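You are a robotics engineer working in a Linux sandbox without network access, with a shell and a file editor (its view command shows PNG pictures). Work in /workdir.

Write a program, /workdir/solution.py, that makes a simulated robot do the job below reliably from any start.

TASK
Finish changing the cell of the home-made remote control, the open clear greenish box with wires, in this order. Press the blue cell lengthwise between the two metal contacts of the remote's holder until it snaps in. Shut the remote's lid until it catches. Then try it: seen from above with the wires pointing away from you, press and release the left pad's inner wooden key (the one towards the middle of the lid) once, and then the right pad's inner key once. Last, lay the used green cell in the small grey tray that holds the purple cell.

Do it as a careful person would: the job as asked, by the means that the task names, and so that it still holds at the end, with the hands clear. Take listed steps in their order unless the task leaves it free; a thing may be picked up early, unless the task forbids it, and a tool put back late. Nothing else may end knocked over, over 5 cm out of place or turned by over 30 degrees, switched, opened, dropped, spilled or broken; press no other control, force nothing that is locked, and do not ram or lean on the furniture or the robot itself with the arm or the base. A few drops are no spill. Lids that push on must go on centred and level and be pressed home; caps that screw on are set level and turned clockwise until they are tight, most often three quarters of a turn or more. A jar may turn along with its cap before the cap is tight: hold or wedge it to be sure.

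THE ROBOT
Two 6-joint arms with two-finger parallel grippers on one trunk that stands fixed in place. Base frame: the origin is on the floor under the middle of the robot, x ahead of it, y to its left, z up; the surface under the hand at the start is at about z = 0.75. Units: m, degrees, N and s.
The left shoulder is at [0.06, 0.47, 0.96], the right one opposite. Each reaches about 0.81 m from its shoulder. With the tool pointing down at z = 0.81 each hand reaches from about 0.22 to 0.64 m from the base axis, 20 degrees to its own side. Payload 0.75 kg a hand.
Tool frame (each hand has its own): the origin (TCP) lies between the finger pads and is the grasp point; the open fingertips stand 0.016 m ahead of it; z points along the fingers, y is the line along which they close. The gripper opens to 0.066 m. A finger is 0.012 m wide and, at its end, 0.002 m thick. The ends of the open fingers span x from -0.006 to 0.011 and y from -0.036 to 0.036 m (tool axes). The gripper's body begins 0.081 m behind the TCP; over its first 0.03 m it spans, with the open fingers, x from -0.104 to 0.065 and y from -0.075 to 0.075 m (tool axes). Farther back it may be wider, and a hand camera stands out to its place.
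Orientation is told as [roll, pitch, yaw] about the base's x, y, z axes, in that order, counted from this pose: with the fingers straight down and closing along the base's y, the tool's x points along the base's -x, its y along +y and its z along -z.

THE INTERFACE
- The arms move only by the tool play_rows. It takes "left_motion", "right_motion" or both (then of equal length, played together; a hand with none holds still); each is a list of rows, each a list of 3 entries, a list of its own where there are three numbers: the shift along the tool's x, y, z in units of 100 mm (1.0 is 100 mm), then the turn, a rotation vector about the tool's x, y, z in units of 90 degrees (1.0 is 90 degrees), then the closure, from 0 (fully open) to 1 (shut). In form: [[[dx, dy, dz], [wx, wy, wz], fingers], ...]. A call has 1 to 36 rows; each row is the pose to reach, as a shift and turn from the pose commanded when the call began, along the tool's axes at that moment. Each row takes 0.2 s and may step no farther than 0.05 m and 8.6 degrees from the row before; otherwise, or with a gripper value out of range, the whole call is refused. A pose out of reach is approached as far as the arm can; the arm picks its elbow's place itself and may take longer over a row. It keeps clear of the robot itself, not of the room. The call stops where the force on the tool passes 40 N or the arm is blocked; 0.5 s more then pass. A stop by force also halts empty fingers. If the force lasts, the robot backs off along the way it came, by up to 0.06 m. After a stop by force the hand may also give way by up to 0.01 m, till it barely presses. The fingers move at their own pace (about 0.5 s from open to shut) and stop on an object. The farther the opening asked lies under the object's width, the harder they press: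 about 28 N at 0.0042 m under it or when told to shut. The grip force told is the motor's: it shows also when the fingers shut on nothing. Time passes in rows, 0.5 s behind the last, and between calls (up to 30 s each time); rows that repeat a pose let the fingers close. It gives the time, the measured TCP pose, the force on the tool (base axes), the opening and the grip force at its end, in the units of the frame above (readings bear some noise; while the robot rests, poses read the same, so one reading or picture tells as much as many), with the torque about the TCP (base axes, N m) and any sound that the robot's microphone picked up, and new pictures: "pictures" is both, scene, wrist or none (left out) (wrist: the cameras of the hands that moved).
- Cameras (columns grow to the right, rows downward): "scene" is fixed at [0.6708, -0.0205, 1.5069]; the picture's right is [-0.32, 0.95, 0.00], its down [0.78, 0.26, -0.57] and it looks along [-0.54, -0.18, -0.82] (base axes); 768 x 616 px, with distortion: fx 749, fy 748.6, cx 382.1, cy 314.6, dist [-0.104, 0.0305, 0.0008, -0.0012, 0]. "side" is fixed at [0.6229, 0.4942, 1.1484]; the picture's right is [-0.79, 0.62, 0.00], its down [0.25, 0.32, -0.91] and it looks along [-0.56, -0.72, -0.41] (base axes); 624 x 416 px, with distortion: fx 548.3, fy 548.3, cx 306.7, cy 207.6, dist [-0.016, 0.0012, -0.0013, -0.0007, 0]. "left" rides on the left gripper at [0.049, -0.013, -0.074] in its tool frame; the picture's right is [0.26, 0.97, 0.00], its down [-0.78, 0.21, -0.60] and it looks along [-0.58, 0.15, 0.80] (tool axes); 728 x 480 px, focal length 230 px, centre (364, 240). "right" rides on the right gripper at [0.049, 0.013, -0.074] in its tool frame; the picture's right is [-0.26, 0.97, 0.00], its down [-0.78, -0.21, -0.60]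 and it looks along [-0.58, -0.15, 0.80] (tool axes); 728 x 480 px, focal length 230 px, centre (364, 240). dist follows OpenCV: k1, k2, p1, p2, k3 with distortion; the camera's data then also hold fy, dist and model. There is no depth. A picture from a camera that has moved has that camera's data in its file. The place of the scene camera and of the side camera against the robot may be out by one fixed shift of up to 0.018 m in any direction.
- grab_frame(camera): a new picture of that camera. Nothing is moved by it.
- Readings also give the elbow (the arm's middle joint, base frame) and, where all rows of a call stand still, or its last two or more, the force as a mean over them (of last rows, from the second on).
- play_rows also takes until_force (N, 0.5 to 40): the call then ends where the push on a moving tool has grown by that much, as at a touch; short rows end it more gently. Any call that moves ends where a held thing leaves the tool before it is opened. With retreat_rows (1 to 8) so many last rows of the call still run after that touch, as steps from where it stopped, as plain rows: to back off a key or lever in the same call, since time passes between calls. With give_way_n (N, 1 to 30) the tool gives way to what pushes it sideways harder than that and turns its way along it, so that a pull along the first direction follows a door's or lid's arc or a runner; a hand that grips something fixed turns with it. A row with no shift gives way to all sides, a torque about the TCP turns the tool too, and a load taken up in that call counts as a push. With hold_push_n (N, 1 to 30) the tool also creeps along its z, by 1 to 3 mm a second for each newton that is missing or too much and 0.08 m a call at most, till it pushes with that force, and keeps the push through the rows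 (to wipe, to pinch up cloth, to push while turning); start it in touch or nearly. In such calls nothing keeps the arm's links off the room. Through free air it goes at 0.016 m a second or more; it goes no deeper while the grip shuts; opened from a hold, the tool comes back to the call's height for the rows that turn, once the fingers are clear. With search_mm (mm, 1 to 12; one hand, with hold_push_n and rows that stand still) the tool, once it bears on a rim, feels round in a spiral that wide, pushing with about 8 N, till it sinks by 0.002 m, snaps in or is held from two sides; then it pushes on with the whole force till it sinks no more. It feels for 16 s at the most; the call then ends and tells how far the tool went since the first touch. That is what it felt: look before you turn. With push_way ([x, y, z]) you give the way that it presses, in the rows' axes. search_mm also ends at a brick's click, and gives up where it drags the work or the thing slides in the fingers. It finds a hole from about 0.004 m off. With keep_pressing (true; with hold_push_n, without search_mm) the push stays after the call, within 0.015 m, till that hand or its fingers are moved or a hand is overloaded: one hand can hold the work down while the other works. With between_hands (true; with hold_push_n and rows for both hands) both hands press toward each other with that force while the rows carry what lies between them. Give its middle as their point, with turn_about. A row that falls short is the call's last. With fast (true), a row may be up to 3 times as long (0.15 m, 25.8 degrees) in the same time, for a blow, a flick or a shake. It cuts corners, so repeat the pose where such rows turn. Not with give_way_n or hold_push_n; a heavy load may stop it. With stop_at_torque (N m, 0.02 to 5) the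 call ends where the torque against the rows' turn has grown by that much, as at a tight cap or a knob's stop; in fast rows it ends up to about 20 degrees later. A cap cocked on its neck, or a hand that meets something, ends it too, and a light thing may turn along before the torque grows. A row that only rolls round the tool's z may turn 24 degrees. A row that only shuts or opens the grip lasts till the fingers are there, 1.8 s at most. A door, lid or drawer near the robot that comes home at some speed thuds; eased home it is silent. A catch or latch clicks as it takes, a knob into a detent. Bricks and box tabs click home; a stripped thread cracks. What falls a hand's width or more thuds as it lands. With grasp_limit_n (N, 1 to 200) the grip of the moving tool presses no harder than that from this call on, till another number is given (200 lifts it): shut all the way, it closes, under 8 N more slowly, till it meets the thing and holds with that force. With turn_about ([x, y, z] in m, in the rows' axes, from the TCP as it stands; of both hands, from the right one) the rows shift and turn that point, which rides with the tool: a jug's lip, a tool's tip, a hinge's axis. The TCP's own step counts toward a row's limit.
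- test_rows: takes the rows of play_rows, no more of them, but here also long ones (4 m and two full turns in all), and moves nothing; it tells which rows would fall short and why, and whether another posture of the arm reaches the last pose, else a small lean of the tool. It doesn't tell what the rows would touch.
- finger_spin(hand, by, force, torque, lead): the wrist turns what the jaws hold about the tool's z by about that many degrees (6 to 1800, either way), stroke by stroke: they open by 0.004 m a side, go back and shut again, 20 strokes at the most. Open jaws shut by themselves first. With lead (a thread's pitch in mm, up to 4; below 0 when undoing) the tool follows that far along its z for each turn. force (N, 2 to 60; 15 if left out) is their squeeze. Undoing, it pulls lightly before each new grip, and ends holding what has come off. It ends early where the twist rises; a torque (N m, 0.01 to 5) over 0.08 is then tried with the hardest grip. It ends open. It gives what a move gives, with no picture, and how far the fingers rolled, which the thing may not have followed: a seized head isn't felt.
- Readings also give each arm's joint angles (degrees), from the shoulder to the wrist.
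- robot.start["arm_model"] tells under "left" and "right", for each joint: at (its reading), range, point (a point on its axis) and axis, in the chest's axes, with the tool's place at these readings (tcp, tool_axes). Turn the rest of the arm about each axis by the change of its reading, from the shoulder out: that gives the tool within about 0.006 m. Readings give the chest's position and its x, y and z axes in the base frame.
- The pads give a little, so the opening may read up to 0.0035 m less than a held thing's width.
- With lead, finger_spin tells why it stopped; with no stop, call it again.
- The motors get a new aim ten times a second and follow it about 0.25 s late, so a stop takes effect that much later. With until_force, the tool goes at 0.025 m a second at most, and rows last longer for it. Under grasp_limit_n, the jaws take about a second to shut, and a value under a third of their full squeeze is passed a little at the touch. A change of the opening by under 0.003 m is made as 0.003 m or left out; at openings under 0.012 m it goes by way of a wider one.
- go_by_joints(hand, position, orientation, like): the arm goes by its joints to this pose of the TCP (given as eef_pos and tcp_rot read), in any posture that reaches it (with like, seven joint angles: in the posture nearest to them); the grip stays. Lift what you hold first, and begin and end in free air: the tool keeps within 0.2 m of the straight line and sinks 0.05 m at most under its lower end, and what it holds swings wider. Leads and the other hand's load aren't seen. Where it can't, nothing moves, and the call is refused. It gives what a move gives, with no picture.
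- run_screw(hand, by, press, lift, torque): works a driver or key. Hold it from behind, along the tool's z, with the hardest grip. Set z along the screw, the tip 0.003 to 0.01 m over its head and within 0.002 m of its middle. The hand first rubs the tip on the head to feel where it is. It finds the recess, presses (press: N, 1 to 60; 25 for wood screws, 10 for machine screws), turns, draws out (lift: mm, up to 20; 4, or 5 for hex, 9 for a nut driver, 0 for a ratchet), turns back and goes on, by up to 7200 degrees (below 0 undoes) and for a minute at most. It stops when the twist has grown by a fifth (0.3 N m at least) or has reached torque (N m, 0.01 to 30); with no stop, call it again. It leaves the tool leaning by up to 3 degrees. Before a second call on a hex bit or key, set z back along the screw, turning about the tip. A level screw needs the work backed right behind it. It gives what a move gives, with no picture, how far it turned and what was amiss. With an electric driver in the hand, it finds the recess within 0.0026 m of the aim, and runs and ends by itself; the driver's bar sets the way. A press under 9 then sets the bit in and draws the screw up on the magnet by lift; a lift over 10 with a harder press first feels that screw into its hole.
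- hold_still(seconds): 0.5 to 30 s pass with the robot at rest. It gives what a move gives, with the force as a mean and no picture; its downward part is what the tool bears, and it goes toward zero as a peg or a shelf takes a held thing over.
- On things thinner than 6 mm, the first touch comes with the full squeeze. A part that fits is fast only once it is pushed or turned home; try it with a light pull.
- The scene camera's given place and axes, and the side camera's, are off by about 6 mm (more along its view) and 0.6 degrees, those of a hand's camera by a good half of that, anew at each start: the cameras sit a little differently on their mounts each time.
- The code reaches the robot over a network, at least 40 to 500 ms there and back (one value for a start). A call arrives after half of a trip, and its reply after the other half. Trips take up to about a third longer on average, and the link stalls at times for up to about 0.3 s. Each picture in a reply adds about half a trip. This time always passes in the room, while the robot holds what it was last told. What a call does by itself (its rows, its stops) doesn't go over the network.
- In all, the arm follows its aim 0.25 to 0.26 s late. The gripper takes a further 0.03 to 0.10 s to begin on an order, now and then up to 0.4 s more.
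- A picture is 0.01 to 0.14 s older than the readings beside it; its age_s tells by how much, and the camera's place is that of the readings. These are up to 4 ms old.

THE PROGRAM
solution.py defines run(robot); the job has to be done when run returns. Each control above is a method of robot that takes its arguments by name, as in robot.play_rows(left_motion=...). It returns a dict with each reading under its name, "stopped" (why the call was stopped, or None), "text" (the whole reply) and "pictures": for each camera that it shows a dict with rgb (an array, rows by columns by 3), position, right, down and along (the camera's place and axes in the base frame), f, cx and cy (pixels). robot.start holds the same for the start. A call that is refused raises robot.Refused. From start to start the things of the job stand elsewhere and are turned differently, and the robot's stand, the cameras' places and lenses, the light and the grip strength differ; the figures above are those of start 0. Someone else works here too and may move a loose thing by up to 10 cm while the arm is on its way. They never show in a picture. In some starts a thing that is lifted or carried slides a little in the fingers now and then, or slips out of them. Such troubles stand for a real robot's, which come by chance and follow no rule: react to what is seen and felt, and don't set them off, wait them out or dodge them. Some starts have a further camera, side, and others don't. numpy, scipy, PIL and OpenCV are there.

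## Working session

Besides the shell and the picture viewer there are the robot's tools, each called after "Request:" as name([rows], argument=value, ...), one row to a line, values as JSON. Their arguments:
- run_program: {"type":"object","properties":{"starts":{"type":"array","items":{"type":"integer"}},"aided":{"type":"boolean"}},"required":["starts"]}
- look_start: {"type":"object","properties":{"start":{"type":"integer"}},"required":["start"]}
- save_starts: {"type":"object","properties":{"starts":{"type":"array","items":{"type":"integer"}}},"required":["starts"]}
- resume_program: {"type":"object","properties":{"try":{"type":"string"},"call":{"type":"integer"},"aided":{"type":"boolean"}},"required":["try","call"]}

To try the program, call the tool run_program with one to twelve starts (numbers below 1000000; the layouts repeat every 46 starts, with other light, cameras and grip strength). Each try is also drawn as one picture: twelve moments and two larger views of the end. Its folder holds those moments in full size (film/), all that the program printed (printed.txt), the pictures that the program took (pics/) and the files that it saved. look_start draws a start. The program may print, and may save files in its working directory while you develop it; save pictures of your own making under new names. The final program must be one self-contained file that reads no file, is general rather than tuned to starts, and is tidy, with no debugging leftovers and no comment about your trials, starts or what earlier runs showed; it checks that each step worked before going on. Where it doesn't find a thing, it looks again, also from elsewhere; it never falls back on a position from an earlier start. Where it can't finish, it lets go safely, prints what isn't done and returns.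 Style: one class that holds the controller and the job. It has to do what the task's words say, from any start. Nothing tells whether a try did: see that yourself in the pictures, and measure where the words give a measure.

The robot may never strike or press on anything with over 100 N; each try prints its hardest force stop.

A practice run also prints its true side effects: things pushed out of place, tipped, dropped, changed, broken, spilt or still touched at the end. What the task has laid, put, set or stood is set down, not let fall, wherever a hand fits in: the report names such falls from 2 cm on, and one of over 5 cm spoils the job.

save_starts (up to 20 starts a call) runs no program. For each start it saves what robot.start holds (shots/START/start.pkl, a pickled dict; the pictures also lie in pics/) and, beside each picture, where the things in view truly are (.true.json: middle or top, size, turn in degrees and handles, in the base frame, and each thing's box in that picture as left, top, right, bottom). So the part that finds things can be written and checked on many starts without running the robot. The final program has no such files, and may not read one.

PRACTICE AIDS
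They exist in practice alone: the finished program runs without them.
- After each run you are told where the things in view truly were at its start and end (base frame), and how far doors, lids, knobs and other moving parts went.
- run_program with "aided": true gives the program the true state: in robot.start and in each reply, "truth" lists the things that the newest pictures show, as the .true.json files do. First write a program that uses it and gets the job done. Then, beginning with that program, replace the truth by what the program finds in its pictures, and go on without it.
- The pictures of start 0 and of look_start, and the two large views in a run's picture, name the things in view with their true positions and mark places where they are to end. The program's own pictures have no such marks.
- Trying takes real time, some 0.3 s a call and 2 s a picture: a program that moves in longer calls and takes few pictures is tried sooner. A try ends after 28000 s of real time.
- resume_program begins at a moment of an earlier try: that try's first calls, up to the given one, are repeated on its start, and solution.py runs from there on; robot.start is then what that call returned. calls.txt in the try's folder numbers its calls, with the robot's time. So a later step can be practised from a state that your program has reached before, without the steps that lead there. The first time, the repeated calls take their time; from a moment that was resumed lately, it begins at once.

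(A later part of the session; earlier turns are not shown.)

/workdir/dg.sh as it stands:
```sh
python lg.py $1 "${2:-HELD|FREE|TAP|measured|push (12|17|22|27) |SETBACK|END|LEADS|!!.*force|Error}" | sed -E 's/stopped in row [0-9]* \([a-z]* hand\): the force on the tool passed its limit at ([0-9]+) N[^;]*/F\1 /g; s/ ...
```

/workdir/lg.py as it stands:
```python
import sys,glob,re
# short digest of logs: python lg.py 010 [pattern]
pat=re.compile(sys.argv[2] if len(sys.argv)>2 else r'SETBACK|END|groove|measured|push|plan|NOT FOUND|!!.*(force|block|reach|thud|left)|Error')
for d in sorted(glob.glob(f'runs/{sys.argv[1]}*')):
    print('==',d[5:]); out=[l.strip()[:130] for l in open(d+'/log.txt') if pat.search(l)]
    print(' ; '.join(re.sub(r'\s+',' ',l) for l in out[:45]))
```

Request:
run_program(starts=[173,187,188,189,192,194,195,196,197,198,199,201], aided=true)

```text
start 173: the program ran to its end; ended at 310 s after 203 calls; force stops 3, the hardest at 40 N; side effects: none; picture: runs/078_start173/film.png
truly, at the start (base frame, m): remote control middle [0.487, -0.105, 0.76], turned 161.0 degrees; remote control lid middle [0.509, -0.047, 0.792], turned to 120.3 degrees (shut 0.0, open 125.0); left pad inner key middle [0.528, -0.046, 0.795], slid to -0.0 (shut 0.0, open 0.002); right pad inner key middle [0.49, -0.032, 0.797], slid to -0.0 (shut 0.0, open 0.002); lithium cell middle [0.36, 0.0, 0.757], turned -55.0 degrees; cell tray top [0.44, 0.05, 0.753], turned -90.0 degrees; lithium cell middle [0.399, -0.22, 0.757], turned -90.0 degrees; far gear motor middle [0.424, -0.189, 0.755], turned -28.0 degrees; far small motor middle [0.445, -0.188, 0.758], turned -21.0 degrees; far gear motor flag middle [0.434, -0.169, 0.755], turned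 to -0.0 degrees (shut 0.0, open 360.0); far small motor flag middle [0.447, -0.183, 0.758], turned to 0.0 degrees (shut 0.0, open 360.0); green and black wire middle [0.442, -0.198, 0.754]; blue and red wire middle [0.442, -0.199, 0.753]; green and black wire middle [0.447, -0.24, 0.758]; blue and red wire middle [0.448, -0.241, 0.757]; near small motor middle [0.407, -0.121, 0.758], turned -19.0 degrees
truly, at the end (base frame, m): remote control middle [0.475, -0.114, 0.76], turned 162.0 degrees; remote control lid middle [0.476, -0.113, 0.77], turned to -0.0 degrees (shut 0.0, open 125.0); left pad inner key middle [0.491, -0.124, 0.775], slid to -0.0 (shut 0.0, open 0.002); right pad inner key middle [0.452, -0.113, 0.775], slid to -0.0 (shut 0.0, open 0.002); lithium cell middle [0.437, 0.054, 0.761], turned -90.0 degrees; cell tray top [0.44, 0.05, 0.753], turned -90.0 degrees; craft stick offcut middle [0.475, 0.45, 0.751], turned -18.0 degrees; spare motor middle [0.485, -0.46, 0.758], turned -30.0 degrees; green and black wire middle [0.444, -0.245, 0.758]; blue and red wire middle [0.444, -0.246, 0.757]; spare motor middle [0.49, -0.56, 0.758], turned -110.0 degrees; craft stick offcut middle [0.475, 0.252, 0.751], turned 10.0 degrees; solder coil middle [0.54, -0.49, 0.754], turned -90.0 degrees; blue and red wire middle [0.438, -0.204, 0.753]; green and black wire middle [0.438, -0.202, 0.754]; far gear motor middle [0.424, -0.189, 0.755], turned -21.0 degrees
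truly, parts that move: remote control lid turns from 0 (shut) to 125 (open) degrees: 120.3 at the start, -0 to 121.5 on the way, -0 at the end; left pad inner key slides from 0 (shut) to 2 (open) mm: -0 at the start, -0 to 1.5 on the way, -0 at the end; right pad inner key slides from 0 (shut) to 2 (open) mm: -0 at the start, -0 to 1.5 on the way, -0 at the end; far gear motor flag turns from 0 (shut) to 360 (open) degrees: -0 at the start, -0 to -0 on the way, -0 at the end; far small motor flag turns from 0 (shut) to 360 (open) degrees: 0 at the start, 0 to 0 on the way, 0 at the end; right pad forward key slides from 0 (shut) to 2 (open) mm: -0 at the start, -0 to -0 on the way, -0 at the end; right pad outer key slides from 0 (shut) to 2 (open) mm: -0 at the start, -0 to -0 on the way, -0 at the end; left pad forward key slides from 0 (shut) to 2 (open) mm: -0 at the start, -0 to -0 on the way, -0 at the end
Setback: the right arm was stopped (stopped in row 4 (right hand): the force on the tool passed its limit at 40 N (the readings are from after the stop); the commanded pose is now the measured one).
The job is done.

start 187: the program ran to its end; ended at 230 s after 163 calls; force stops 1, the hardest at 40 N; side effects: none; picture: runs/078_start187/film.png
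truly, at the start (base frame, m): remote control middle [0.568, 0.149, 0.762], turned 6.0 degrees; remote control lid middle [0.574, 0.085, 0.789], turned to 122.0 degrees (shut 0.0, open 125.0); left pad inner key middle [0.557, 0.075, 0.792], slid to -0.0 (shut 0.0, open 0.002); right pad inner key middle [0.597, 0.079, 0.793], slid to -0.0 (shut 0.0, open 0.002); lithium cell middle [0.308, 0.162, 0.757], turned -49.0 degrees; cell tray top [0.39, 0.2, 0.753], turned -90.0 degrees; lithium cell middle [0.35, -0.07, 0.757], turned -90.0 degrees; lithium cell middle [0.414, 0.2, 0.761], turned -89.0 degrees; craft stick middle [0.49, 0.285, 0.751], turned -87.0 degrees; craft stick middle [0.497, 0.312, 0.751], turned -80.0 degrees; cell tray middle [0.39, 0.2, 0.757], turned -90.0 degrees; craft stick offcut middle [0.425, 0.402, 0.751], turned 10.0 degrees; craft stick middle [0.504, 0.339, 0.751], turned -87.0 degrees; craft stick middle [0.49, 0.366, 0.751], turned -82.0 degrees; far small motor middle [0.554, 0.255, 0.758], turned -169.0 degrees; far small motor flag middle [0.555, 0.25, 0.758], turned to -0.0 degrees (shut 0.0, open 360.0)
truly, at the end (base frame, m): remote control middle [0.562, 0.157, 0.761], turned -2.0 degrees; remote control lid middle [0.561, 0.155, 0.772], turned to -0.0 degrees (shut 0.0, open 125.0); left pad inner key middle [0.544, 0.162, 0.777], slid to -0.0 (shut 0.0, open 0.002); right pad inner key middle [0.584, 0.162, 0.777], slid to -0.0 (shut 0.0, open 0.002); lithium cell middle [0.389, 0.203, 0.761], turned -90.0 degrees; cell tray top [0.39, 0.2, 0.753], turned -90.0 degrees; craft stick offcut middle [0.425, 0.402, 0.751], turned 10.0 degrees; spare motor middle [0.44, -0.41, 0.758], turned -110.0 degrees; spare motor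 middle [0.435, -0.31, 0.758], turned -30.0 degrees; craft stick middle [0.49, 0.366, 0.751], turned -82.0 degrees; solder coil middle [0.49, -0.34, 0.754], turned -90.0 degrees; cardboard plate middle [0.5, 0.49, 0.751], turned -86.0 degrees; pliers middle [0.454, -0.582, 0.756], turned -78.0 degrees; craft stick middle [0.504, 0.339, 0.751], turned -87.0 degrees; craft stick middle [0.497, 0.312, 0.751], turned -80.0 degrees; craft stick middle [0.49, 0.285, 0.751], turned -87.0 degrees
truly, parts that move: remote control lid turns from 0 (shut) to 125 (open) degrees: 122 at the start, -0 to 124.6 on the way, -0 at the end; left pad inner key slides from 0 (shut) to 2 (open) mm: -0 at the start, -0 to 1.5 on the way, -0 at the end; right pad inner key slides from 0 (shut) to 2 (open) mm: -0 at the start, -0 to 1.5 on the way, -0 at the end; far small motor flag turns from 0 (shut) to 360 (open) degrees: -0 at the start, -0 to 46245.5 on the way, 46245.5 at the end; left pad outer key slides from 0 (shut) to 2 (open) mm: -0 at the start, -0 to -0 on the way, -0 at the end; left pad forward key slides from 0 (shut) to 2 (open) mm: -0 at the start, -0 to -0 on the way, -0 at the end; left pad reverse key slides from 0 (shut) to 2 (open) mm: -0 at the start, -0 to -0 on the way, -0 at the end; right pad forward key slides from 0 (shut) to 2 (open) mm: -0 at the start, -0 to -0 on the way, -0 at the end
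The job is done.

start 188: the program ran to its end; ended at 306 s after 176 calls; force stops 0; side effects: none; picture: runs/078_start188/film.png
truly, at the start (base frame, m): remote control middle [0.34, -0.123, 0.76], turned 101.0 degrees; remote control lid middle [0.4, -0.111, 0.792], turned to 120.2 degrees (shut 0.0, open 125.0); left pad inner key middle [0.411, -0.127, 0.795], slid to -0.0 (shut 0.0, open 0.002); right pad inner key middle [0.404, -0.087, 0.797], slid to -0.0 (shut 0.0, open 0.002); lithium cell middle [0.247, 0.02, 0.757], turned -177.0 degrees; cell tray top [0.34, 0.05, 0.753], turned -90.0 degrees; left pad forward key middle [0.421, -0.139, 0.808], slid to -0.0 (shut 0.0, open 0.002); left pad outer key middle [0.417, -0.154, 0.797], slid to -0.0 (shut 0.0, open 0.002); left pad reverse key middle [0.408, -0.142, 0.785], slid to -0.0 (shut 0.0, open 0.002); lithium cell middle [0.3, -0.22, 0.757], turned -90.0 degrees; right pad forward key middle [0.408, -0.073, 0.809], slid to -0.0 (shut 0.0, open 0.002); right pad outer key middle [0.398, -0.063, 0.796], slid to -0.0 (shut 0.0, open 0.002); lithium cell middle [0.364, 0.05, 0.761], turned -89.0 degrees; right pad reverse key middle [0.395, -0.077, 0.785], slid to -0.0 (shut 0.0, open 0.002); cell tray middle [0.34, 0.05, 0.757], turned -90.0 degrees; near gear motor flag middle [0.295, -0.032, 0.755], turned to 0.0 degrees (shut 0.0, open 360.0)
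truly, at the end (base frame, m): remote control middle [0.337, -0.129, 0.76], turned 100.0 degrees; remote control lid middle [0.338, -0.13, 0.77], turned to -0.0 degrees (shut 0.0, open 125.0); left pad inner key middle [0.335, -0.148, 0.775], slid to -0.0 (shut 0.0, open 0.002); right pad inner key middle [0.326, -0.109, 0.775], slid to -0.0 (shut 0.0, open 0.002); lithium cell middle [0.341, 0.05, 0.761], turned -92.0 degrees; cell tray top [0.341, 0.05, 0.753], turned -90.0 degrees; craft stick offcut middle [0.375, 0.45, 0.751], turned -18.0 degrees; spare motor middle [0.385, -0.46, 0.758], turned -30.0 degrees; wire snippet middle [0.41, -0.43, 0.751], turned -70.0 degrees; wire snippet middle [0.365, -0.519, 0.751], turned -20.0 degrees; solder coil middle [0.44, -0.49, 0.754], turned -90.0 degrees; spare motor middle [0.39, -0.56, 0.758], turned -110.0 degrees; cardboard plate middle [0.45, 0.34, 0.751], turned -86.0 degrees; craft stick offcut middle [0.375, 0.252, 0.751], turned 10.0 degrees; cardboard plate middle [0.45, 0.52, 0.751], turned -97.0 degrees; brass tip cleaner middle [0.525, -0.465, 0.761], turned -90.0 degrees
truly, parts that move: remote control lid turns from 0 (shut) to 125 (open) degrees: 120.2 at the start, -0 to 121.9 on the way, -0 at the end; left pad inner key slides from 0 (shut) to 2 (open) mm: -0 at the start, -0 to 1.5 on the way, -0 at the end; right pad inner key slides from 0 (shut) to 2 (open) mm: -0 at the start, -0 to 1.5 on the way, -0 at the end; left pad forward key slides from 0 (shut) to 2 (open) mm: -0 at the start, -0 to -0 on the way, -0 at the end; left pad outer key slides from 0 (shut) to 2 (open) mm: -0 at the start, -0 to -0 on the way, -0 at the end; left pad reverse key slides from 0 (shut) to 2 (open) mm: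 -0 at the start, -0 to -0 on the way, -0 at the end; right pad forward key slides from 0 (shut) to 2 (open) mm: -0 at the start, -0 to -0 on the way, -0 at the end; right pad outer key slides from 0 (shut) to 2 (open) mm: -0 at the start, -0 to -0 on the way, -0 at the end
The job is done.

start 189: the program ran to its end; ended at 187 s after 153 calls; force stops 0; side effects: none; picture: runs/078_start189/film.png
truly, at the start (base frame, m): remote control middle [0.401, -0.044, 0.76], turned -139.0 degrees; remote control lid middle [0.361, 0.003, 0.792], turned to 120.2 degrees (shut 0.0, open 125.0); left pad inner key middle [0.369, 0.02, 0.795], slid to -0.0 (shut 0.0, open 0.002); right pad inner key middle [0.338, -0.006, 0.797], slid to -0.0 (shut 0.0, open 0.002); lithium cell middle [0.291, 0.015, 0.757], turned 98.0 degrees; cell tray top [0.39, 0.1, 0.753], turned -90.0 degrees; left pad forward key middle [0.375, 0.034, 0.808], slid to -0.0 (shut 0.0, open 0.002); left pad outer key middle [0.39, 0.039, 0.797], slid to -0.0 (shut 0.0, open 0.002); right pad forward key middle [0.324, -0.009, 0.809], slid to -0.0 (shut 0.0, open 0.002); left pad reverse key middle [0.384, 0.024, 0.785], slid to -0.0 (shut 0.0, open 0.002); right pad outer key middle [0.32, -0.023, 0.796], slid to -0.0 (shut 0.0, open 0.002); cell tray middle [0.39, 0.1, 0.757], turned -90.0 degrees; lithium cell middle [0.414, 0.1, 0.761], turned -89.0 degrees; lithium cell middle [0.35, -0.17, 0.757], turned -90.0 degrees; right pad reverse key middle [0.334, -0.019, 0.785], slid to -0.0 (shut 0.0, open 0.002); near gear motor middle [0.363, -0.139, 0.755], turned 62.0 degrees
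truly, at the end (base frame, m): remote control middle [0.4, -0.055, 0.76], turned -137.0 degrees; remote control lid middle [0.4, -0.054, 0.77], turned to -0.0 degrees (shut 0.0, open 125.0); left pad inner key middle [0.417, -0.046, 0.775], slid to -0.0 (shut 0.0, open 0.002); right pad inner key middle [0.388, -0.075, 0.775], slid to -0.0 (shut 0.0, open 0.002); lithium cell middle [0.39, 0.104, 0.761], turned 90.0 degrees; cell tray top [0.39, 0.1, 0.753], turned -90.0 degrees; spare motor middle [0.435, -0.41, 0.758], turned -30.0 degrees; wire snippet middle [0.415, -0.469, 0.751], turned -20.0 degrees; spare motor middle [0.44, -0.51, 0.758], turned -110.0 degrees; wire snippet middle [0.46, -0.38, 0.751], turned -70.0 degrees; solder coil middle [0.49, -0.44, 0.754], turned -90.0 degrees; craft stick middle [0.49, 0.266, 0.751], turned -82.0 degrees; brass tip cleaner middle [0.575, -0.415, 0.761], turned -90.0 degrees; craft stick middle [0.504, 0.239, 0.751], turned -87.0 degrees; blue and red wire middle [0.458, -0.192, 0.753]; green and black wire middle [0.459, -0.191, 0.753]
truly, parts that move: remote control lid turns from 0 (shut) to 125 (open) degrees: 120.2 at the start, -0 to 121.7 on the way, -0 at the end; left pad inner key slides from 0 (shut) to 2 (open) mm: -0 at the start, -0 to 1.5 on the way, -0 at the end; right pad inner key slides from 0 (shut) to 2 (open) mm: -0 at the start, -0 to 1.5 on the way, -0 at the end; left pad forward key slides from 0 (shut) to 2 (open) mm: -0 at the start, -0 to -0 on the way, -0 at the end; left pad outer key slides from 0 (shut) to 2 (open) mm: -0 at the start, -0 to -0 on the way, -0 at the end; right pad forward key slides from 0 (shut) to 2 (open) mm: -0 at the start, -0 to -0 on the way, -0 at the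 end; left pad reverse key slides from 0 (shut) to 2 (open) mm: -0 at the start, -0 to -0 on the way, -0 at the end; right pad outer key slides from 0 (shut) to 2 (open) mm: -0 at the start, -0 to -0 on the way, -0 at the end
The job is done.

start 192: the program ran to its end; ended at 280 s after 166 calls; force stops 0; side effects: none; picture: runs/078_start192/film.png
truly, at the start (base frame, m): remote control middle [0.373, -0.103, 0.76], turned -18.0 degrees; remote control lid middle [0.354, -0.161, 0.792], turned to 120.2 degrees (shut 0.0, open 125.0); left pad inner key middle [0.334, -0.163, 0.795], slid to -0.0 (shut 0.0, open 0.002); right pad inner key middle [0.373, -0.177, 0.797], slid to -0.0 (shut 0.0, open 0.002); lithium cell middle [0.28, -0.049, 0.757], turned -52.0 degrees; cell tray top [0.34, 0.05, 0.753], turned -90.0 degrees; right pad forward key middle [0.383, -0.187, 0.809], slid to -0.0 (shut 0.0, open 0.002); left pad forward key middle [0.319, -0.166, 0.808], slid to -0.0 (shut 0.0, open 0.002); right pad outer key middle [0.396, -0.184, 0.796], slid to -0.0 (shut 0.0, open 0.002); right pad reverse key middle [0.386, -0.174, 0.785], slid to -0.0 (shut 0.0, open 0.002); left pad outer key middle [0.308, -0.155, 0.797], slid to -0.0 (shut 0.0, open 0.002); lithium cell middle [0.3, -0.22, 0.757], turned -90.0 degrees; left pad reverse key middle [0.323, -0.153, 0.785], slid to -0.0 (shut 0.0, open 0.002); lithium cell middle [0.364, 0.05, 0.761], turned -89.0 degrees; cell tray middle [0.34, 0.05, 0.757], turned -90.0 degrees; wire snippet middle [0.41, -0.43, 0.751], turned -70.0 degrees
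truly, at the end (base frame, m): remote control middle [0.367, -0.098, 0.76], turned -19.0 degrees; remote control lid middle [0.366, -0.099, 0.77], turned to -0.0 degrees (shut 0.0, open 125.0); left pad inner key middle [0.351, -0.087, 0.775], slid to -0.0 (shut 0.0, open 0.002); right pad inner key middle [0.39, -0.099, 0.775], slid to -0.0 (shut 0.0, open 0.002); lithium cell middle [0.339, 0.052, 0.761], turned -92.0 degrees; cell tray top [0.34, 0.05, 0.753], turned -90.0 degrees; spare motor middle [0.385, -0.46, 0.758], turned -30.0 degrees; craft stick offcut middle [0.375, 0.45, 0.751], turned -18.0 degrees; wire snippet middle [0.41, -0.43, 0.751], turned -70.0 degrees; solder coil middle [0.44, -0.49, 0.754], turned -90.0 degrees; spare motor middle [0.39, -0.56, 0.758], turned -110.0 degrees; cardboard plate middle [0.45, 0.34, 0.751], turned -86.0 degrees; cardboard plate middle [0.45, 0.52, 0.751], turned -97.0 degrees; craft stick offcut middle [0.375, 0.252, 0.751], turned 10.0 degrees; brass tip cleaner middle [0.525, -0.465, 0.761], turned -90.0 degrees; craft stick offcut middle [0.525, 0.435, 0.751], turned -75.0 degrees
truly, parts that move: remote control lid turns from 0 (shut) to 125 (open) degrees: 120.2 at the start, -0 to 121.9 on the way, -0 at the end; left pad inner key slides from 0 (shut) to 2 (open) mm: -0 at the start, -0 to 1.5 on the way, -0 at the end; right pad inner key slides from 0 (shut) to 2 (open) mm: -0 at the start, -0 to 1.5 on the way, -0 at the end; right pad forward key slides from 0 (shut) to 2 (open) mm: -0 at the start, -0 to -0 on the way, -0 at the end; left pad forward key slides from 0 (shut) to 2 (open) mm: -0 at the start, -0 to -0 on the way, -0 at the end; right pad outer key slides from 0 (shut) to 2 (open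) mm: -0 at the start, -0 to -0 on the way, -0 at the end; right pad reverse key slides from 0 (shut) to 2 (open) mm: -0 at the start, -0 to -0 on the way, -0 at the end; left pad outer key slides from 0 (shut) to 2 (open) mm: -0 at the start, -0 to -0 on the way, -0 at the end
The job is done.

start 194: the program ran to its end; ended at 333 s after 222 calls; force stops 0; side effects: none; picture: runs/078_start194/film.png
truly, at the start (base frame, m): remote control middle [0.385, -0.117, 0.76], turned -177.0 degrees; remote control lid middle [0.383, -0.056, 0.792], turned to 120.2 degrees (shut 0.0, open 125.0); left pad inner key middle [0.4, -0.047, 0.795], slid to -0.0 (shut 0.0, open 0.002); right pad inner key middle [0.36, -0.049, 0.797], slid to -0.0 (shut 0.0, open 0.002); lithium cell middle [0.244, 0.044, 0.757], turned -24.0 degrees; cell tray top [0.34, 0.1, 0.753], turned -90.0 degrees; lithium cell middle [0.364, 0.1, 0.761], turned -89.0 degrees; cell tray middle [0.34, 0.1, 0.757], turned -90.0 degrees; right pad forward key middle [0.347, -0.042, 0.809], slid to -0.0 (shut 0.0, open 0.002); far small motor middle [0.378, -0.21, 0.758], turned 1.0 degrees; far small motor flag middle [0.377, -0.205, 0.758], turned to -0.0 degrees (shut 0.0, open 360.0); far gear motor flag middle [0.361, -0.197, 0.755], turned to -0.0 degrees (shut 0.0, open 360.0); far gear motor middle [0.358, -0.22, 0.755], turned -7.0 degrees; left pad forward key middle [0.413, -0.04, 0.808], slid to -0.0 (shut 0.0, open 0.002); right pad outer key middle [0.335, -0.05, 0.796], slid to -0.0 (shut 0.0, open 0.002); lithium cell middle [0.3, -0.17, 0.757], turned -90.0 degrees
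truly, at the end (base frame, m): remote control middle [0.329, -0.137, 0.76], turned -168.0 degrees; remote control lid middle [0.33, -0.136, 0.77], turned to -0.0 degrees (shut 0.0, open 125.0); left pad inner key middle [0.348, -0.138, 0.775], slid to -0.0 (shut 0.0, open 0.002); right pad inner key middle [0.309, -0.149, 0.775], slid to -0.0 (shut 0.0, open 0.002); lithium cell middle [0.339, 0.103, 0.761], turned 90.0 degrees; cell tray top [0.34, 0.1, 0.753], turned -90.0 degrees; spare motor middle [0.385, -0.41, 0.758], turned -30.0 degrees; spare motor shaft middle [0.394, -0.394, 0.758], turned to -0.0 degrees (shut 0.0, open 360.0); spare motor middle [0.39, -0.51, 0.758], turned -110.0 degrees; wire snippet middle [0.41, -0.38, 0.751], turned -70.0 degrees; craft stick offcut middle [0.375, 0.302, 0.751], turned 10.0 degrees; solder coil middle [0.44, -0.44, 0.754], turned -90.0 degrees; green and black wire middle [0.328, -0.279, 0.753]; blue and red wire middle [0.325, -0.278, 0.753]; cardboard plate middle [0.45, 0.39, 0.751], turned -86.0 degrees; craft stick middle [0.44, 0.266, 0.751], turned -82.0 degrees
truly, parts that move: remote control lid turns from 0 (shut) to 125 (open) degrees: 120.2 at the start, -0 to 122.5 on the way, -0 at the end; left pad inner key slides from 0 (shut) to 2 (open) mm: -0 at the start, -0 to 1.5 on the way, -0 at the end; right pad inner key slides from 0 (shut) to 2 (open) mm: -0 at the start, -0 to 1.5 on the way, -0 at the end; right pad forward key slides from 0 (shut) to 2 (open) mm: -0 at the start, -0 to -0 on the way, -0 at the end; far small motor flag turns from 0 (shut) to 360 (open) degrees: -0 at the start, -0 to 45466.1 on the way, 45466.1 at the end; far gear motor flag turns from 0 (shut) to 360 (open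) degrees: -0 at the start, -0 to -0 on the way, -0 at the end; left pad forward key slides from 0 (shut) to 2 (open) mm: -0 at the start, -0 to -0 on the way, -0 at the end; right pad outer key slides from 0 (shut) to 2 (open) mm: -0 at the start, -0 to -0 on the way, -0 at the end
Setback: the green cell has moved.
The job is done.

start 195: the program ran to its end; ended at 307 s after 212 calls; force stops 0; side effects: none; picture: runs/078_start195/film.png
truly, at the start (base frame, m): remote control middle [0.398, 0.001, 0.76], turned -163.0 degrees; remote control lid middle [0.38, 0.059, 0.792], turned to 120.2 degrees (shut 0.0, open 125.0); left pad inner key middle [0.395, 0.072, 0.795], slid to -0.0 (shut 0.0, open 0.002); right pad inner key middle [0.356, 0.061, 0.797], slid to -0.0 (shut 0.0, open 0.002); lithium cell middle [0.305, 0.048, 0.757], turned 98.0 degrees; cell tray top [0.39, 0.15, 0.753], turned -90.0 degrees; left pad forward key middle [0.406, 0.083, 0.808], slid to -0.0 (shut 0.0, open 0.002); right pad forward key middle [0.342, 0.064, 0.809], slid to -0.0 (shut 0.0, open 0.002); left pad outer key middle [0.421, 0.081, 0.797], slid to -0.0 (shut 0.0, open 0.002); lithium cell middle [0.414, 0.15, 0.761], turned -89.0 degrees; near small motor middle [0.343, -0.06, 0.758], turned 20.0 degrees; lithium cell middle [0.338, -0.12, 0.757], turned -90.0 degrees; near small motor flag middle [0.341, -0.055, 0.758], turned to -0.0 degrees (shut 0.0, open 360.0); cell tray middle [0.39, 0.15, 0.757], turned -90.0 degrees; left pad reverse key middle [0.41, 0.07, 0.785], slid to -0.0 (shut 0.0, open 0.002); near gear motor middle [0.325, -0.071, 0.755], turned 37.0 degrees
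truly, at the end (base frame, m): remote control middle [0.391, -0.007, 0.76], turned -160.0 degrees; remote control lid middle [0.392, -0.005, 0.77], turned to -0.0 degrees (shut 0.0, open 125.0); left pad inner key middle [0.41, -0.005, 0.775], slid to -0.0 (shut 0.0, open 0.002); right pad inner key middle [0.373, -0.021, 0.775], slid to -0.0 (shut 0.0, open 0.002); lithium cell middle [0.39, 0.15, 0.761], turned 89.0 degrees; cell tray top [0.39, 0.15, 0.753], turned -90.0 degrees; spare motor middle [0.44, -0.46, 0.758], turned -110.0 degrees; craft stick offcut middle [0.425, 0.352, 0.751], turned 10.0 degrees; spare motor middle [0.435, -0.36, 0.758], turned -30.0 degrees; solder coil middle [0.49, -0.39, 0.754], turned -90.0 degrees; cardboard plate middle [0.5, 0.44, 0.751], turned -86.0 degrees; craft stick middle [0.49, 0.316, 0.751], turned -82.0 degrees; craft stick middle [0.504, 0.289, 0.751], turned -87.0 degrees; craft stick middle [0.497, 0.262, 0.751], turned -80.0 degrees; pliers middle [0.454, -0.632, 0.756], turned -78.0 degrees; craft stick middle [0.49, 0.235, 0.751], turned -87.0 degrees
truly, parts that move: remote control lid turns from 0 (shut) to 125 (open) degrees: 120.2 at the start, -0 to 123.2 on the way, -0 at the end; left pad inner key slides from 0 (shut) to 2 (open) mm: -0 at the start, -0 to 1.5 on the way, -0 at the end; right pad inner key slides from 0 (shut) to 2 (open) mm: -0 at the start, -0 to 1.5 on the way, -0 at the end; left pad forward key slides from 0 (shut) to 2 (open) mm: -0 at the start, -0 to -0 on the way, -0 at the end; right pad forward key slides from 0 (shut) to 2 (open) mm: -0 at the start, -0 to -0 on the way, -0 at the end; left pad outer key slides from 0 (shut) to 2 (open) mm: -0 at the start, -0 to -0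 on the way, -0 at the end; near small motor flag turns from 0 (shut) to 360 (open) degrees: -0 at the start, -0 to 47935.1 on the way, 47935.1 at the end; left pad reverse key slides from 0 (shut) to 2 (open) mm: -0 at the start, -0 to -0 on the way, -0 at the end
The job is done.

start 196: the program ran to its end; ended at 323 s after 214 calls; force stops 0; side effects: none; picture: runs/078_start196/film.png
truly, at the start (base frame, m): remote control middle [0.391, -0.203, 0.76], turned -87.0 degrees; remote control lid middle [0.33, -0.205, 0.792], turned to 120.2 degrees (shut 0.0, open 125.0); left pad inner key middle [0.321, -0.188, 0.795], slid to -0.0 (shut 0.0, open 0.002); right pad inner key middle [0.322, -0.228, 0.797], slid to -0.0 (shut 0.0, open 0.002); lithium cell middle [0.273, -0.023, 0.757], turned 107.0 degrees; cell tray top [0.34, 0.05, 0.753], turned -90.0 degrees; spare motor shaft middle [0.394, -0.444, 0.758], turned to -0.0 degrees (shut 0.0, open 360.0); left pad outer key middle [0.319, -0.16, 0.797], slid to -0.0 (shut 0.0, open 0.002); spare motor middle [0.385, -0.46, 0.758], turned -30.0 degrees; left pad forward key middle [0.314, -0.175, 0.808], slid to -0.0 (shut 0.0, open 0.002); wire snippet middle [0.41, -0.429, 0.751], turned -70.0 degrees; cell tray middle [0.34, 0.05, 0.757], turned -90.0 degrees; lithium cell middle [0.364, 0.05, 0.761], turned -89.0 degrees; left pad reverse key middle [0.327, -0.173, 0.785], slid to -0.0 (shut 0.0, open 0.002); solder coil middle [0.44, -0.49, 0.754], turned -90.0 degrees; right pad outer key middle [0.324, -0.253, 0.796], slid to -0.0 (shut 0.0, open 0.002)
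truly, at the end (base frame, m): remote control middle [0.427, -0.205, 0.76], turned -87.0 degrees; remote control lid middle [0.426, -0.204, 0.77], turned to -0.0 degrees (shut 0.0, open 125.0); left pad inner key middle [0.431, -0.186, 0.775], slid to -0.0 (shut 0.0, open 0.002); right pad inner key middle [0.435, -0.227, 0.775], slid to -0.0 (shut 0.0, open 0.002); lithium cell middle [0.338, 0.055, 0.761], turned 91.0 degrees; cell tray top [0.337, 0.05, 0.753], turned -89.0 degrees; craft stick offcut middle [0.375, 0.45, 0.751], turned -18.0 degrees; spare motor middle [0.385, -0.46, 0.758], turned -30.0 degrees; spare motor shaft middle [0.394, -0.444, 0.758], turned to -0.0 degrees (shut 0.0, open 360.0); wire snippet middle [0.41, -0.429, 0.751], turned -70.0 degrees; solder coil middle [0.44, -0.49, 0.754], turned -90.0 degrees; spare motor middle [0.39, -0.56, 0.758], turned -110.0 degrees; cardboard plate middle [0.45, 0.34, 0.751], turned -86.0 degrees; near gear motor flag middle [0.421, -0.3, 0.755], turned to 0.0 degrees (shut 0.0, open 360.0); cardboard plate middle [0.45, 0.52, 0.751], turned -97.0 degrees; craft stick offcut middle [0.375, 0.252, 0.751], turned 10.0 degrees
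truly, parts that move: remote control lid turns from 0 (shut) to 125 (open) degrees: 120.2 at the start, -0 to 123.3 on the way, -0 at the end; left pad inner key slides from 0 (shut) to 2 (open) mm: -0 at the start, -0 to 1.5 on the way, -0 at the end; right pad inner key slides from 0 (shut) to 2 (open) mm: -0 at the start, -0 to 1.5 on the way, -0 at the end; spare motor shaft turns from 0 (shut) to 360 (open) degrees: -0 at the start, -0 to -0 on the way, -0 at the end; left pad outer key slides from 0 (shut) to 2 (open) mm: -0 at the start, -0 to -0 on the way, -0 at the end; left pad forward key slides from 0 (shut) to 2 (open) mm: -0 at the start, -0 to -0 on the way, -0 at the end; left pad reverse key slides from 0 (shut) to 2 (open) mm: -0 at the start, -0 to -0 on the way, -0 at the end; right pad outer key slides from 0 (shut) to 2 (open) mm: -0 at the start, -0 to -0 on the way, -0 at the end
The job is done.

start 197: the program ran to its end; ended at 268 s after 176 calls; force stops 0; side effects: none; picture: runs/078_start197/film.png
truly, at the start (base frame, m): remote control middle [0.389, -0.119, 0.76], turned -3.0 degrees; remote control lid middle [0.385, -0.18, 0.792], turned to 120.2 degrees (shut 0.0, open 125.0); left pad inner key middle [0.367, -0.187, 0.795], slid to -0.0 (shut 0.0, open 0.002); right pad inner key middle [0.407, -0.19, 0.797], slid to -0.0 (shut 0.0, open 0.002); lithium cell middle [0.248, 0.044, 0.757], turned 22.0 degrees; cell tray top [0.34, 0.1, 0.753], turned -90.0 degrees; left pad forward key middle [0.353, -0.193, 0.808], slid to -0.0 (shut 0.0, open 0.002); left pad outer key middle [0.339, -0.186, 0.797], slid to -0.0 (shut 0.0, open 0.002); right pad forward key middle [0.42, -0.197, 0.809],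 slid to -0.0 (shut 0.0, open 0.002); left pad reverse key middle [0.353, -0.18, 0.785], slid to -0.0 (shut 0.0, open 0.002); right pad outer key middle [0.432, -0.191, 0.796], slid to -0.0 (shut 0.0, open 0.002); right pad reverse key middle [0.419, -0.184, 0.785], slid to -0.0 (shut 0.0, open 0.002); spare motor middle [0.385, -0.41, 0.758], turned -30.0 degrees; wire snippet middle [0.41, -0.38, 0.751], turned -70.0 degrees; lithium cell middle [0.3, -0.17, 0.757], turned -90.0 degrees; lithium cell middle [0.364, 0.1, 0.761], turned -89.0 degrees
truly, at the end (base frame, m): remote control middle [0.383, -0.107, 0.76], turned -4.0 degrees; remote control lid middle [0.382, -0.109, 0.77], turned to -0.0 degrees (shut 0.0, open 125.0); left pad inner key middle [0.365, -0.101, 0.775], slid to -0.0 (shut 0.0, open 0.002); right pad inner key middle [0.406, -0.102, 0.775], slid to -0.0 (shut 0.0, open 0.002); lithium cell middle [0.34, 0.099, 0.761], turned 89.0 degrees; cell tray top [0.34, 0.1, 0.753], turned -90.0 degrees; spare motor middle [0.385, -0.41, 0.758], turned -30.0 degrees; wire snippet middle [0.365, -0.469, 0.751], turned -20.0 degrees; spare motor middle [0.39, -0.51, 0.758], turned -110.0 degrees; wire snippet middle [0.41, -0.38, 0.751], turned -70.0 degrees; solder coil middle [0.44, -0.44, 0.754], turned -90.0 degrees; craft stick offcut middle [0.375, 0.302, 0.751], turned 10.0 degrees; cardboard plate middle [0.45, 0.39, 0.751], turned -86.0 degrees; craft stick middle [0.44, 0.266, 0.751], turned -82.0 degrees; brass tip cleaner middle [0.525, -0.415, 0.761], turned -90.0 degrees; craft stick middle [0.454, 0.239, 0.751], turned -87.0 degrees
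truly, parts that move: remote control lid turns from 0 (shut) to 125 (open) degrees: 120.2 at the start, -0 to 121.5 on the way, -0 at the end; left pad inner key slides from 0 (shut) to 2 (open) mm: -0 at the start, -0 to 1.5 on the way, -0 at the end; right pad inner key slides from 0 (shut) to 2 (open) mm: -0 at the start, -0 to 1.5 on the way, -0 at the end; left pad forward key slides from 0 (shut) to 2 (open) mm: -0 at the start, -0 to -0 on the way, -0 at the end; left pad outer key slides from 0 (shut) to 2 (open) mm: -0 at the start, -0 to -0 on the way, -0 at the end; right pad forward key slides from 0 (shut) to 2 (open) mm: -0 at the start, -0 to -0 on the way, -0 at the end; left pad reverse key slides from 0 (shut) to 2 (open) mm: -0 at the start, -0 to -0 on the way, -0 at the end; right pad outer key slides from 0 (shut) to 2 (open) mm: -0 at the start, -0 to -0 on the way, -0 at the end
Setback: the green cell has moved.
The job is done.

start 198: the program ran to its end; ended at 269 s after 164 calls; force stops 0; side effects: none; picture: runs/078_start198/film.png
truly, at the start (base frame, m): remote control middle [0.422, -0.072, 0.76], turned 149.0 degrees; remote control lid middle [0.454, -0.02, 0.792], turned to 120.3 degrees (shut 0.0, open 125.0); left pad inner key middle [0.473, -0.022, 0.795], slid to -0.0 (shut 0.0, open 0.002); right pad inner key middle [0.439, -0.001, 0.797], slid to -0.0 (shut 0.0, open 0.002); lithium cell middle [0.268, -0.047, 0.757], turned 114.0 degrees; cell tray top [0.34, 0.05, 0.753], turned -90.0 degrees; right pad forward key middle [0.431, 0.011, 0.809], slid to -0.0 (shut 0.0, open 0.002); right pad outer key middle [0.417, 0.011, 0.796], slid to -0.0 (shut 0.0, open 0.002); right pad reverse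 key middle [0.425, -0.001, 0.785], slid to -0.0 (shut 0.0, open 0.002); lithium cell middle [0.364, 0.05, 0.761], turned -89.0 degrees; cell tray middle [0.34, 0.05, 0.757], turned -90.0 degrees; left pad forward key middle [0.488, -0.023, 0.808], slid to -0.0 (shut 0.0, open 0.002); far small motor middle [0.365, -0.146, 0.758], turned -32.0 degrees; far small motor flag middle [0.367, -0.141, 0.758], turned to -0.0 degrees (shut 0.0, open 360.0); far gear motor middle [0.344, -0.143, 0.755], turned -40.0 degrees; green and black wire middle [0.332, -0.145, 0.753]
truly, at the end (base frame, m): remote control middle [0.412, -0.08, 0.76], turned 152.0 degrees; remote control lid middle [0.413, -0.079, 0.77], turned to -0.0 degrees (shut 0.0, open 125.0); left pad inner key middle [0.426, -0.093, 0.775], slid to -0.0 (shut 0.0, open 0.002); right pad inner key middle [0.389, -0.075, 0.775], slid to -0.0 (shut 0.0, open 0.002); lithium cell middle [0.34, 0.048, 0.761], turned 91.0 degrees; cell tray top [0.342, 0.051, 0.753], turned -89.0 degrees; spare motor middle [0.385, -0.46, 0.758], turned -30.0 degrees; spare motor shaft middle [0.394, -0.444, 0.758], turned to -0.0 degrees (shut 0.0, open 360.0); craft stick offcut middle [0.375, 0.45, 0.751], turned -18.0 degrees; wire snippet middle [0.41, -0.43, 0.751], turned -70.0 degrees; solder coil middle [0.44, -0.49, 0.754], turned -90.0 degrees; spare motor middle [0.39, -0.56, 0.758], turned -110.0 degrees; cardboard plate middle [0.45, 0.34, 0.751], turned -86.0 degrees; craft stick offcut middle [0.375, 0.252, 0.751], turned 10.0 degrees; cardboard plate middle [0.45, 0.52, 0.751], turned -97.0 degrees; brass tip cleaner middle [0.525, -0.465, 0.761], turned -90.0 degrees
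truly, parts that move: remote control lid turns from 0 (shut) to 125 (open) degrees: 120.3 at the start, -0 to 122.5 on the way, -0 at the end; left pad inner key slides from 0 (shut) to 2 (open) mm: -0 at the start, -0 to 1.5 on the way, -0 at the end; right pad inner key slides from 0 (shut) to 2 (open) mm: -0 at the start, -0 to 1.5 on the way, -0 at the end; right pad forward key slides from 0 (shut) to 2 (open) mm: -0 at the start, -0 to -0 on the way, -0 at the end; right pad outer key slides from 0 (shut) to 2 (open) mm: -0 at the start, -0 to -0 on the way, -0 at the end; right pad reverse key slides from 0 (shut) to 2 (open) mm: -0 at the start, -0 to -0 on the way, -0 at the end; left pad forward key slides from 0 (shut) to 2 (open) mm: -0 at the start, -0 to -0 on the way, -0 at the end; far small motor flag turns from 0 (shut) to 360 (open) degrees: -0 at the start, -0 to -0 on the way, -0 at the end
The job is done.

start 199: the program ran to its end; ended at 314 s after 193 calls; force stops 0; side effects: none; picture: runs/078_start199/film.png
truly, at the start (base frame, m): remote control middle [0.501, 0.025, 0.76], turned 6.0 degrees; remote control lid middle [0.506, -0.036, 0.792], turned to 120.2 degrees (shut 0.0, open 125.0); left pad inner key middle [0.49, -0.045, 0.795], slid to -0.0 (shut 0.0, open 0.002); right pad inner key middle [0.53, -0.042, 0.797], slid to -0.0 (shut 0.0, open 0.002); lithium cell middle [0.349, 0.096, 0.757], turned 30.0 degrees; cell tray top [0.44, 0.15, 0.753], turned -90.0 degrees; lithium cell middle [0.4, -0.12, 0.757], turned -90.0 degrees; left pad forward key middle [0.477, -0.054, 0.808], slid to -0.0 (shut 0.0, open 0.002); left pad outer key middle [0.462, -0.049, 0.797], slid to -0.0 (shut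 0.0, open 0.002); left pad reverse key middle [0.475, -0.041, 0.785], slid to -0.0 (shut 0.0, open 0.002); right pad forward key middle [0.543, -0.047, 0.809], slid to -0.0 (shut 0.0, open 0.002); cell tray middle [0.44, 0.15, 0.757], turned -90.0 degrees; lithium cell middle [0.464, 0.15, 0.761], turned -89.0 degrees; right pad outer key middle [0.555, -0.039, 0.796], slid to -0.0 (shut 0.0, open 0.002); right pad reverse key middle [0.541, -0.034, 0.785], slid to -0.0 (shut 0.0, open 0.002); far small motor middle [0.503, 0.118, 0.758], turned -176.0 degrees
truly, at the end (base frame, m): remote control middle [0.493, 0.03, 0.76], turned 9.0 degrees; remote control lid middle [0.492, 0.028, 0.77], turned to -0.0 degrees (shut 0.0, open 125.0); left pad inner key middle [0.474, 0.032, 0.775], slid to -0.0 (shut 0.0, open 0.002); right pad inner key middle [0.514, 0.04, 0.775], slid to -0.0 (shut 0.0, open 0.002); lithium cell middle [0.439, 0.149, 0.761], turned -90.0 degrees; cell tray top [0.44, 0.15, 0.753], turned -90.0 degrees; craft stick offcut middle [0.475, 0.352, 0.751], turned 10.0 degrees; spare motor middle [0.49, -0.46, 0.758], turned -110.0 degrees; spare motor middle [0.485, -0.36, 0.758], turned -30.0 degrees; craft stick offcut middle [0.475, 0.55, 0.751], turned -18.0 degrees; solder coil middle [0.54, -0.39, 0.754], turned -90.0 degrees; cardboard plate middle [0.55, 0.44, 0.751], turned -86.0 degrees; craft stick middle [0.54, 0.316, 0.751], turned -82.0 degrees; pliers middle [0.504, -0.632, 0.756], turned -78.0 degrees; craft stick middle [0.554, 0.289, 0.751], turned -87.0 degrees; craft stick middle [0.547, 0.262, 0.751], turned -80.0 degrees
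truly, parts that move: remote control lid turns from 0 (shut) to 125 (open) degrees: 120.2 at the start, -0 to 122.4 on the way, -0 at the end; left pad inner key slides from 0 (shut) to 2 (open) mm: -0 at the start, -0 to 1.5 on the way, -0 at the end; right pad inner key slides from 0 (shut) to 2 (open) mm: -0 at the start, -0 to 1.5 on the way, -0 at the end; left pad forward key slides from 0 (shut) to 2 (open) mm: -0 at the start, -0 to -0 on the way, -0 at the end; left pad outer key slides from 0 (shut) to 2 (open) mm: -0 at the start, -0 to -0 on the way, -0 at the end; left pad reverse key slides from 0 (shut) to 2 (open) mm: -0 at the start, -0 to -0 on the way, -0 at the end; right pad forward key slides from 0 (shut) to 2 (open) mm: -0 at the start, -0 to -0 on the way, -0 at the end; right pad outer key slides from 0 (shut) to 2 (open) mm: -0 at the start, -0 to -0 on the way, -0 at the end
The job is done.

start 201: the program ran to its end; ended at 265 s after 182 calls; force stops 0; side effects: none; picture: runs/078_start201/film.png
truly, at the start (base frame, m): remote control middle [0.428, 0.038, 0.76], turned 9.0 degrees; remote control lid middle [0.436, -0.023, 0.792], turned to 120.2 degrees (shut 0.0, open 125.0); left pad inner key middle [0.42, -0.033, 0.795], slid to -0.0 (shut 0.0, open 0.002); right pad inner key middle [0.46, -0.027, 0.797], slid to -0.0 (shut 0.0, open 0.002); lithium cell middle [0.28, 0.076, 0.757], turned 19.0 degrees; cell tray top [0.34, 0.15, 0.753], turned -90.0 degrees; left pad forward key middle [0.408, -0.042, 0.808], slid to -0.0 (shut 0.0, open 0.002); left pad outer key middle [0.392, -0.038, 0.797], slid to -0.0 (shut 0.0, open 0.002); left pad reverse key middle [0.405, -0.029, 0.785], slid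 to -0.0 (shut 0.0, open 0.002); right pad forward key middle [0.474, -0.032, 0.809], slid to -0.0 (shut 0.0, open 0.002); lithium cell middle [0.3, -0.12, 0.757], turned -90.0 degrees; right pad outer key middle [0.484, -0.023, 0.796], slid to -0.0 (shut 0.0, open 0.002); right pad reverse key middle [0.471, -0.019, 0.785], slid to -0.0 (shut 0.0, open 0.002); lithium cell middle [0.364, 0.15, 0.761], turned -89.0 degrees; cell tray middle [0.34, 0.15, 0.757], turned -90.0 degrees; far small motor middle [0.426, 0.131, 0.758], turned -173.0 degrees
truly, at the end (base frame, m): remote control middle [0.424, 0.035, 0.76], turned 9.0 degrees; remote control lid middle [0.424, 0.033, 0.77], turned to -0.0 degrees (shut 0.0, open 125.0); left pad inner key middle [0.405, 0.037, 0.775], slid to -0.0 (shut 0.0, open 0.002); right pad inner key middle [0.445, 0.045, 0.775], slid to -0.0 (shut 0.0, open 0.002); lithium cell middle [0.342, 0.147, 0.761], turned -90.0 degrees; cell tray top [0.34, 0.15, 0.753], turned -90.0 degrees; spare motor middle [0.39, -0.46, 0.758], turned -110.0 degrees; craft stick offcut middle [0.375, 0.352, 0.751], turned 10.0 degrees; spare motor middle [0.385, -0.36, 0.758], turned -30.0 degrees; solder coil middle [0.44, -0.39, 0.754], turned -90.0 degrees; cardboard plate middle [0.45, 0.44, 0.751], turned -86.0 degrees; craft stick offcut middle [0.375, 0.55, 0.751], turned -18.0 degrees; craft stick middle [0.44, 0.316, 0.751], turned -82.0 degrees; craft stick middle [0.454, 0.289, 0.751], turned -87.0 degrees; craft stick middle [0.447, 0.262, 0.751], turned -80.0 degrees; pliers middle [0.405, -0.632, 0.756], turned -78.0 degrees
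truly, parts that move: remote control lid turns from 0 (shut) to 125 (open) degrees: 120.2 at the start, -0 to 122.7 on the way, -0 at the end; left pad inner key slides from 0 (shut) to 2 (open) mm: -0 at the start, -0 to 1.5 on the way, -0 at the end; right pad inner key slides from 0 (shut) to 2 (open) mm: -0 at the start, -0 to 1.5 on the way, -0 at the end; left pad forward key slides from 0 (shut) to 2 (open) mm: -0 at the start, -0 to -0 on the way, -0 at the end; left pad outer key slides from 0 (shut) to 2 (open) mm: -0 at the start, -0 to -0 on the way, -0 at the end; left pad reverse key slides from 0 (shut) to 2 (open) mm: -0 at the start, -0 to -0 on the way, -0 at the end; right pad forward key slides from 0 (shut) to 2 (open) mm: -0 at the start, -0 to -0 on the way, -0 at the end; right pad outer key slides from 0 (shut) to 2 (open) mm: -0 at the start, -0 to -0 on the way, -0 at the end
The job is done.
```

```bash
cd /workdir; ./dg.sh 078 'TAP|SETBACK|push|!!.*force|Error' 400; grep -n "rc \[" runs/078_start194/log.txt | awk -F'rc' '{print substr($1,1,26), $2}' | uniq -f4 | head -30; grep -n "^[a-z_]* " runs/078_start194/log.txt | head -30
```

```text
== 078_start173
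push 12 'snap' -0.0 L2 ; !! 160.6 F40 ; the ; !! 164.4 F40 ; the ; !! 166.8 F40 ; the ; SETBACK 167.8 ('the right arm was stopped (stopped in row 4 (right hand): the force on the tool passed its limit at 40 ; push 10 'click' 0 L12 ; TAP [2, 0] L23 F20 gap24 ; TAP [2, 0] L21 F20 gap24
== 078_start187
push 12 'snap' 0.0 L12 ; !! 116.2 F40 ; the  ; push 10 'click' 0 L13 ; TAP [2, 0] L21 F26 gap24 ; TAP [2, 0] L24 F26 gap21
== 078_start188
push 12 'snap' 0.0 L2 ; push 10 '' 0 L15 ; push 16 'click' 0 L5 ; TAP [2, 0] L21 F18 gap24 ; TAP [2, 0] L23 F17 gap21
== 078_start189
push 12 'snap' 0.0 L2 ; push 10 'click' 0 L6 ; TAP [2, 0] L21 F21 gap29 ; TAP [2, 0] L19 F18 gap29
== 078_start192
push 12 'snap' 0.0 L3 ; push 10 'click' 0 L11 ; TAP [2, 0] L20 F15 gap29 ; TAP [2, 0] L20 F17 gap29
== 078_start194
push 12 '' -18.0 L1 ; push 17 '' -23.0 L2 ; push 22 '' -28.0 L2 ; push 22 'snap' -28.0 L1 ; push 10 '' 0 L16 ; push 16 'click' 0 L7 ; TAP [2, 0] L23 F15 gap22 ; TAP [2, 0] L23 F17 gap25 ; SETBACK 275.1 ('the green cell has moved')
== 078_start195
push 12 'snap' -0.0 L1 ; push 10 'click' 0 L11 ; TAP [2, 0] L24 F18 gap23 ; TAP [2, 0] L27 F23 gap30
== 078_start196
push 12 '' -18.0 L2 ; push 17 '' -23.0 L2 ; push 22 'snap' -28.0 L2 ; push 10 'click' 0 L9 ; TAP [2, 0] L22 F14 gap29 ; TAP [2, 0] L22 F14 gap29
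== 078_start197
push 12 'snap' -0.0 L2 ; push 10 '' 0 L14 ; push 16 'click' 0 L5 ; TAP [2, 0] L18 F19 gap29 ; TAP [2, 0] L18 F16 gap29 ; SETBACK 221.1 ('the green cell has moved')
== 078_start198
push 12 'snap' 0.0 L5 ; push 10 '' 0 L12 ; push 16 'click' 0 L3 ; TAP [2, 0] L24 F14 gap24 ; TAP [2, 0] L23 F17 gap24
== 078_start199
push 12 '' 0.0 L16 ; push 17 'snap' -0.0 L18 ; push 10 'click' 0 L27 ; TAP [2, 0] L21 F17 gap24 ; TAP [2, 0] L25 F22 gap21
== 078_start201
push 12 '' 0.0 L10 ; push 17 'snap' -0.0 L13 ; push 10 'click' 0 L12 ; TAP [2, 0] L19 F18 gap24 ; TAP [2, 0] L20 F18 gap24
8:   4 scene remote [0.88,  [ 385 -117] -177
10:   5 right remote [0.07  [ 385 -117] -177
29:   20 right remote [0.8  [ 385 -117] -177
30:   21 right remote [0.7  [ 385 -117] -177
40:   26 right remote [0.7  [ 384 -117] -177
43:   27 right remote [0.7  [ 380 -117] -176
46:   28 right remote [0.7  [ 380 -117] -175
50:   29 right remote [0.7  [ 379 -118] -175
53:   30 right remote [0.8  [ 379 -118] -175
64:   35 right remote [0.0  [ 369 -118] -174
68:   36 right remote [0.8  [ 369 -118] -174
75:   40 right remote [0.0  [ 359 -119] -173
78:   41 right remote [0.8  [ 359 -119] -173
85:   45 right remote [0.1  [ 328 -125] -171
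89:   46 right remote [0.8  [ 328 -125] -171
98:   50 right remote [0.8  [ 326 -128] -170
101:   51 right remote [0.  [ 326 -128] -170
105:   54 right remote [0.  [ 330 -138] -168
127:   67 right remote [0.  [ 329 -137] -168
1:calibrate left t=1/0
2:     move left 3.7 9 err [-3.5  3.1  7. ] str 0.576 lean 55
3:     move left 10.6 11 err [ 2.5 -0.9  4.1] str 0.566 lean 0
4:calibrate right t=12/6
5:     move right 14.3 9 err [ 0.1 -1.8  4.1] str 0.576 lean 55
6:inspect remote t=21/12
7: survey remote t=21/12
8:   4 scene remote [0.88, 0.8] 1.1s at[ 406.4 -118.   761.8] vs true[21.4 -1.  11.8] lid 120 rc [ 385 -117] -177
9:     move right 25.6 12 err [ 3.4 -0.5  1.8] str 0.823 lean 0
10:   5 right remote [0.07, 0.88] 1.9s d[-21.9  -6.  -11.3] tip[ -8.2  -2.  106.6] lid 120 rc [ 385 -117] -177
11:uncover_cell t=26/19
12: inspect blue t=26/19
13:  survey blue t=26/19
14:     move right 30.1 9 err [-1.6  1.1  5.7] str 0.566 lean 0
15:   6 scene blue [0.99, 0.2] 0.1s at[ 318.3 -170.4  762.4] vs true[18.3 -0.4  5.4]
16:   7 right blue [0.0, 0.94] 0.1s d[-16.8  -6.2  -9.2] tip[-10.1 -16.7 102.1]
17:find_plus_end right t=34/24
18:     groove 7 axis [0. 1.] -0.27
19:pick blue t=34/25
20:   plan right total 0.4 here 0.0 side -1.0 off 0 pitch 0 roll 0
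21:   8 right blue [1.0] 0.0s d[0.5 2.2 4.2] tip[ 1.7 -0.2 91. ]
22:     move right 45.7 6 err [-0.6  3.2  2.9] str 0.618 lean 2
23:   9 right blue [1.0] 0.0s d[ 0.2  0.9 -0.5] tip[-2.4 -0.1 49.2]
24:   10 right blue [0.93] 0.0s d[0.1 0.8 0.6] tip[ 0.4  2.3 16.2]
25:   11 right blue [0.91] 0.0s d[ 0.5 -0.1 -0.2] tip[-1.9  0.9 -2.8]
26:     held 12 [0.82] 0.0126 [-2.7 -0.1 -3.3] 1.4 taken [-2.  -0.  -2.7] 2.3
27:insert right t=53/35
28: lower right remote t=53/35
29:   20 right remote [0.8] 0.1s d[4.5 1.3 0. ] tip[ 0.1  1.2 40.2] cell[ 2.6  1.3 43.4] [ 0.1 -8.2] true[ 2.1  1.9 44. ] lid 120 rc [ 385 -117] -177
30:   21 right remote [0.79] 0.1s d[-0.3  0.6  0.3] tip[ -6.4 -19.4  29.9] cell[ -3.7 -19.2  33. ] [  0.3 -12.9] true[ -4.  -18.8  34. ] lid 120 rc [ 385 -117] -177
```

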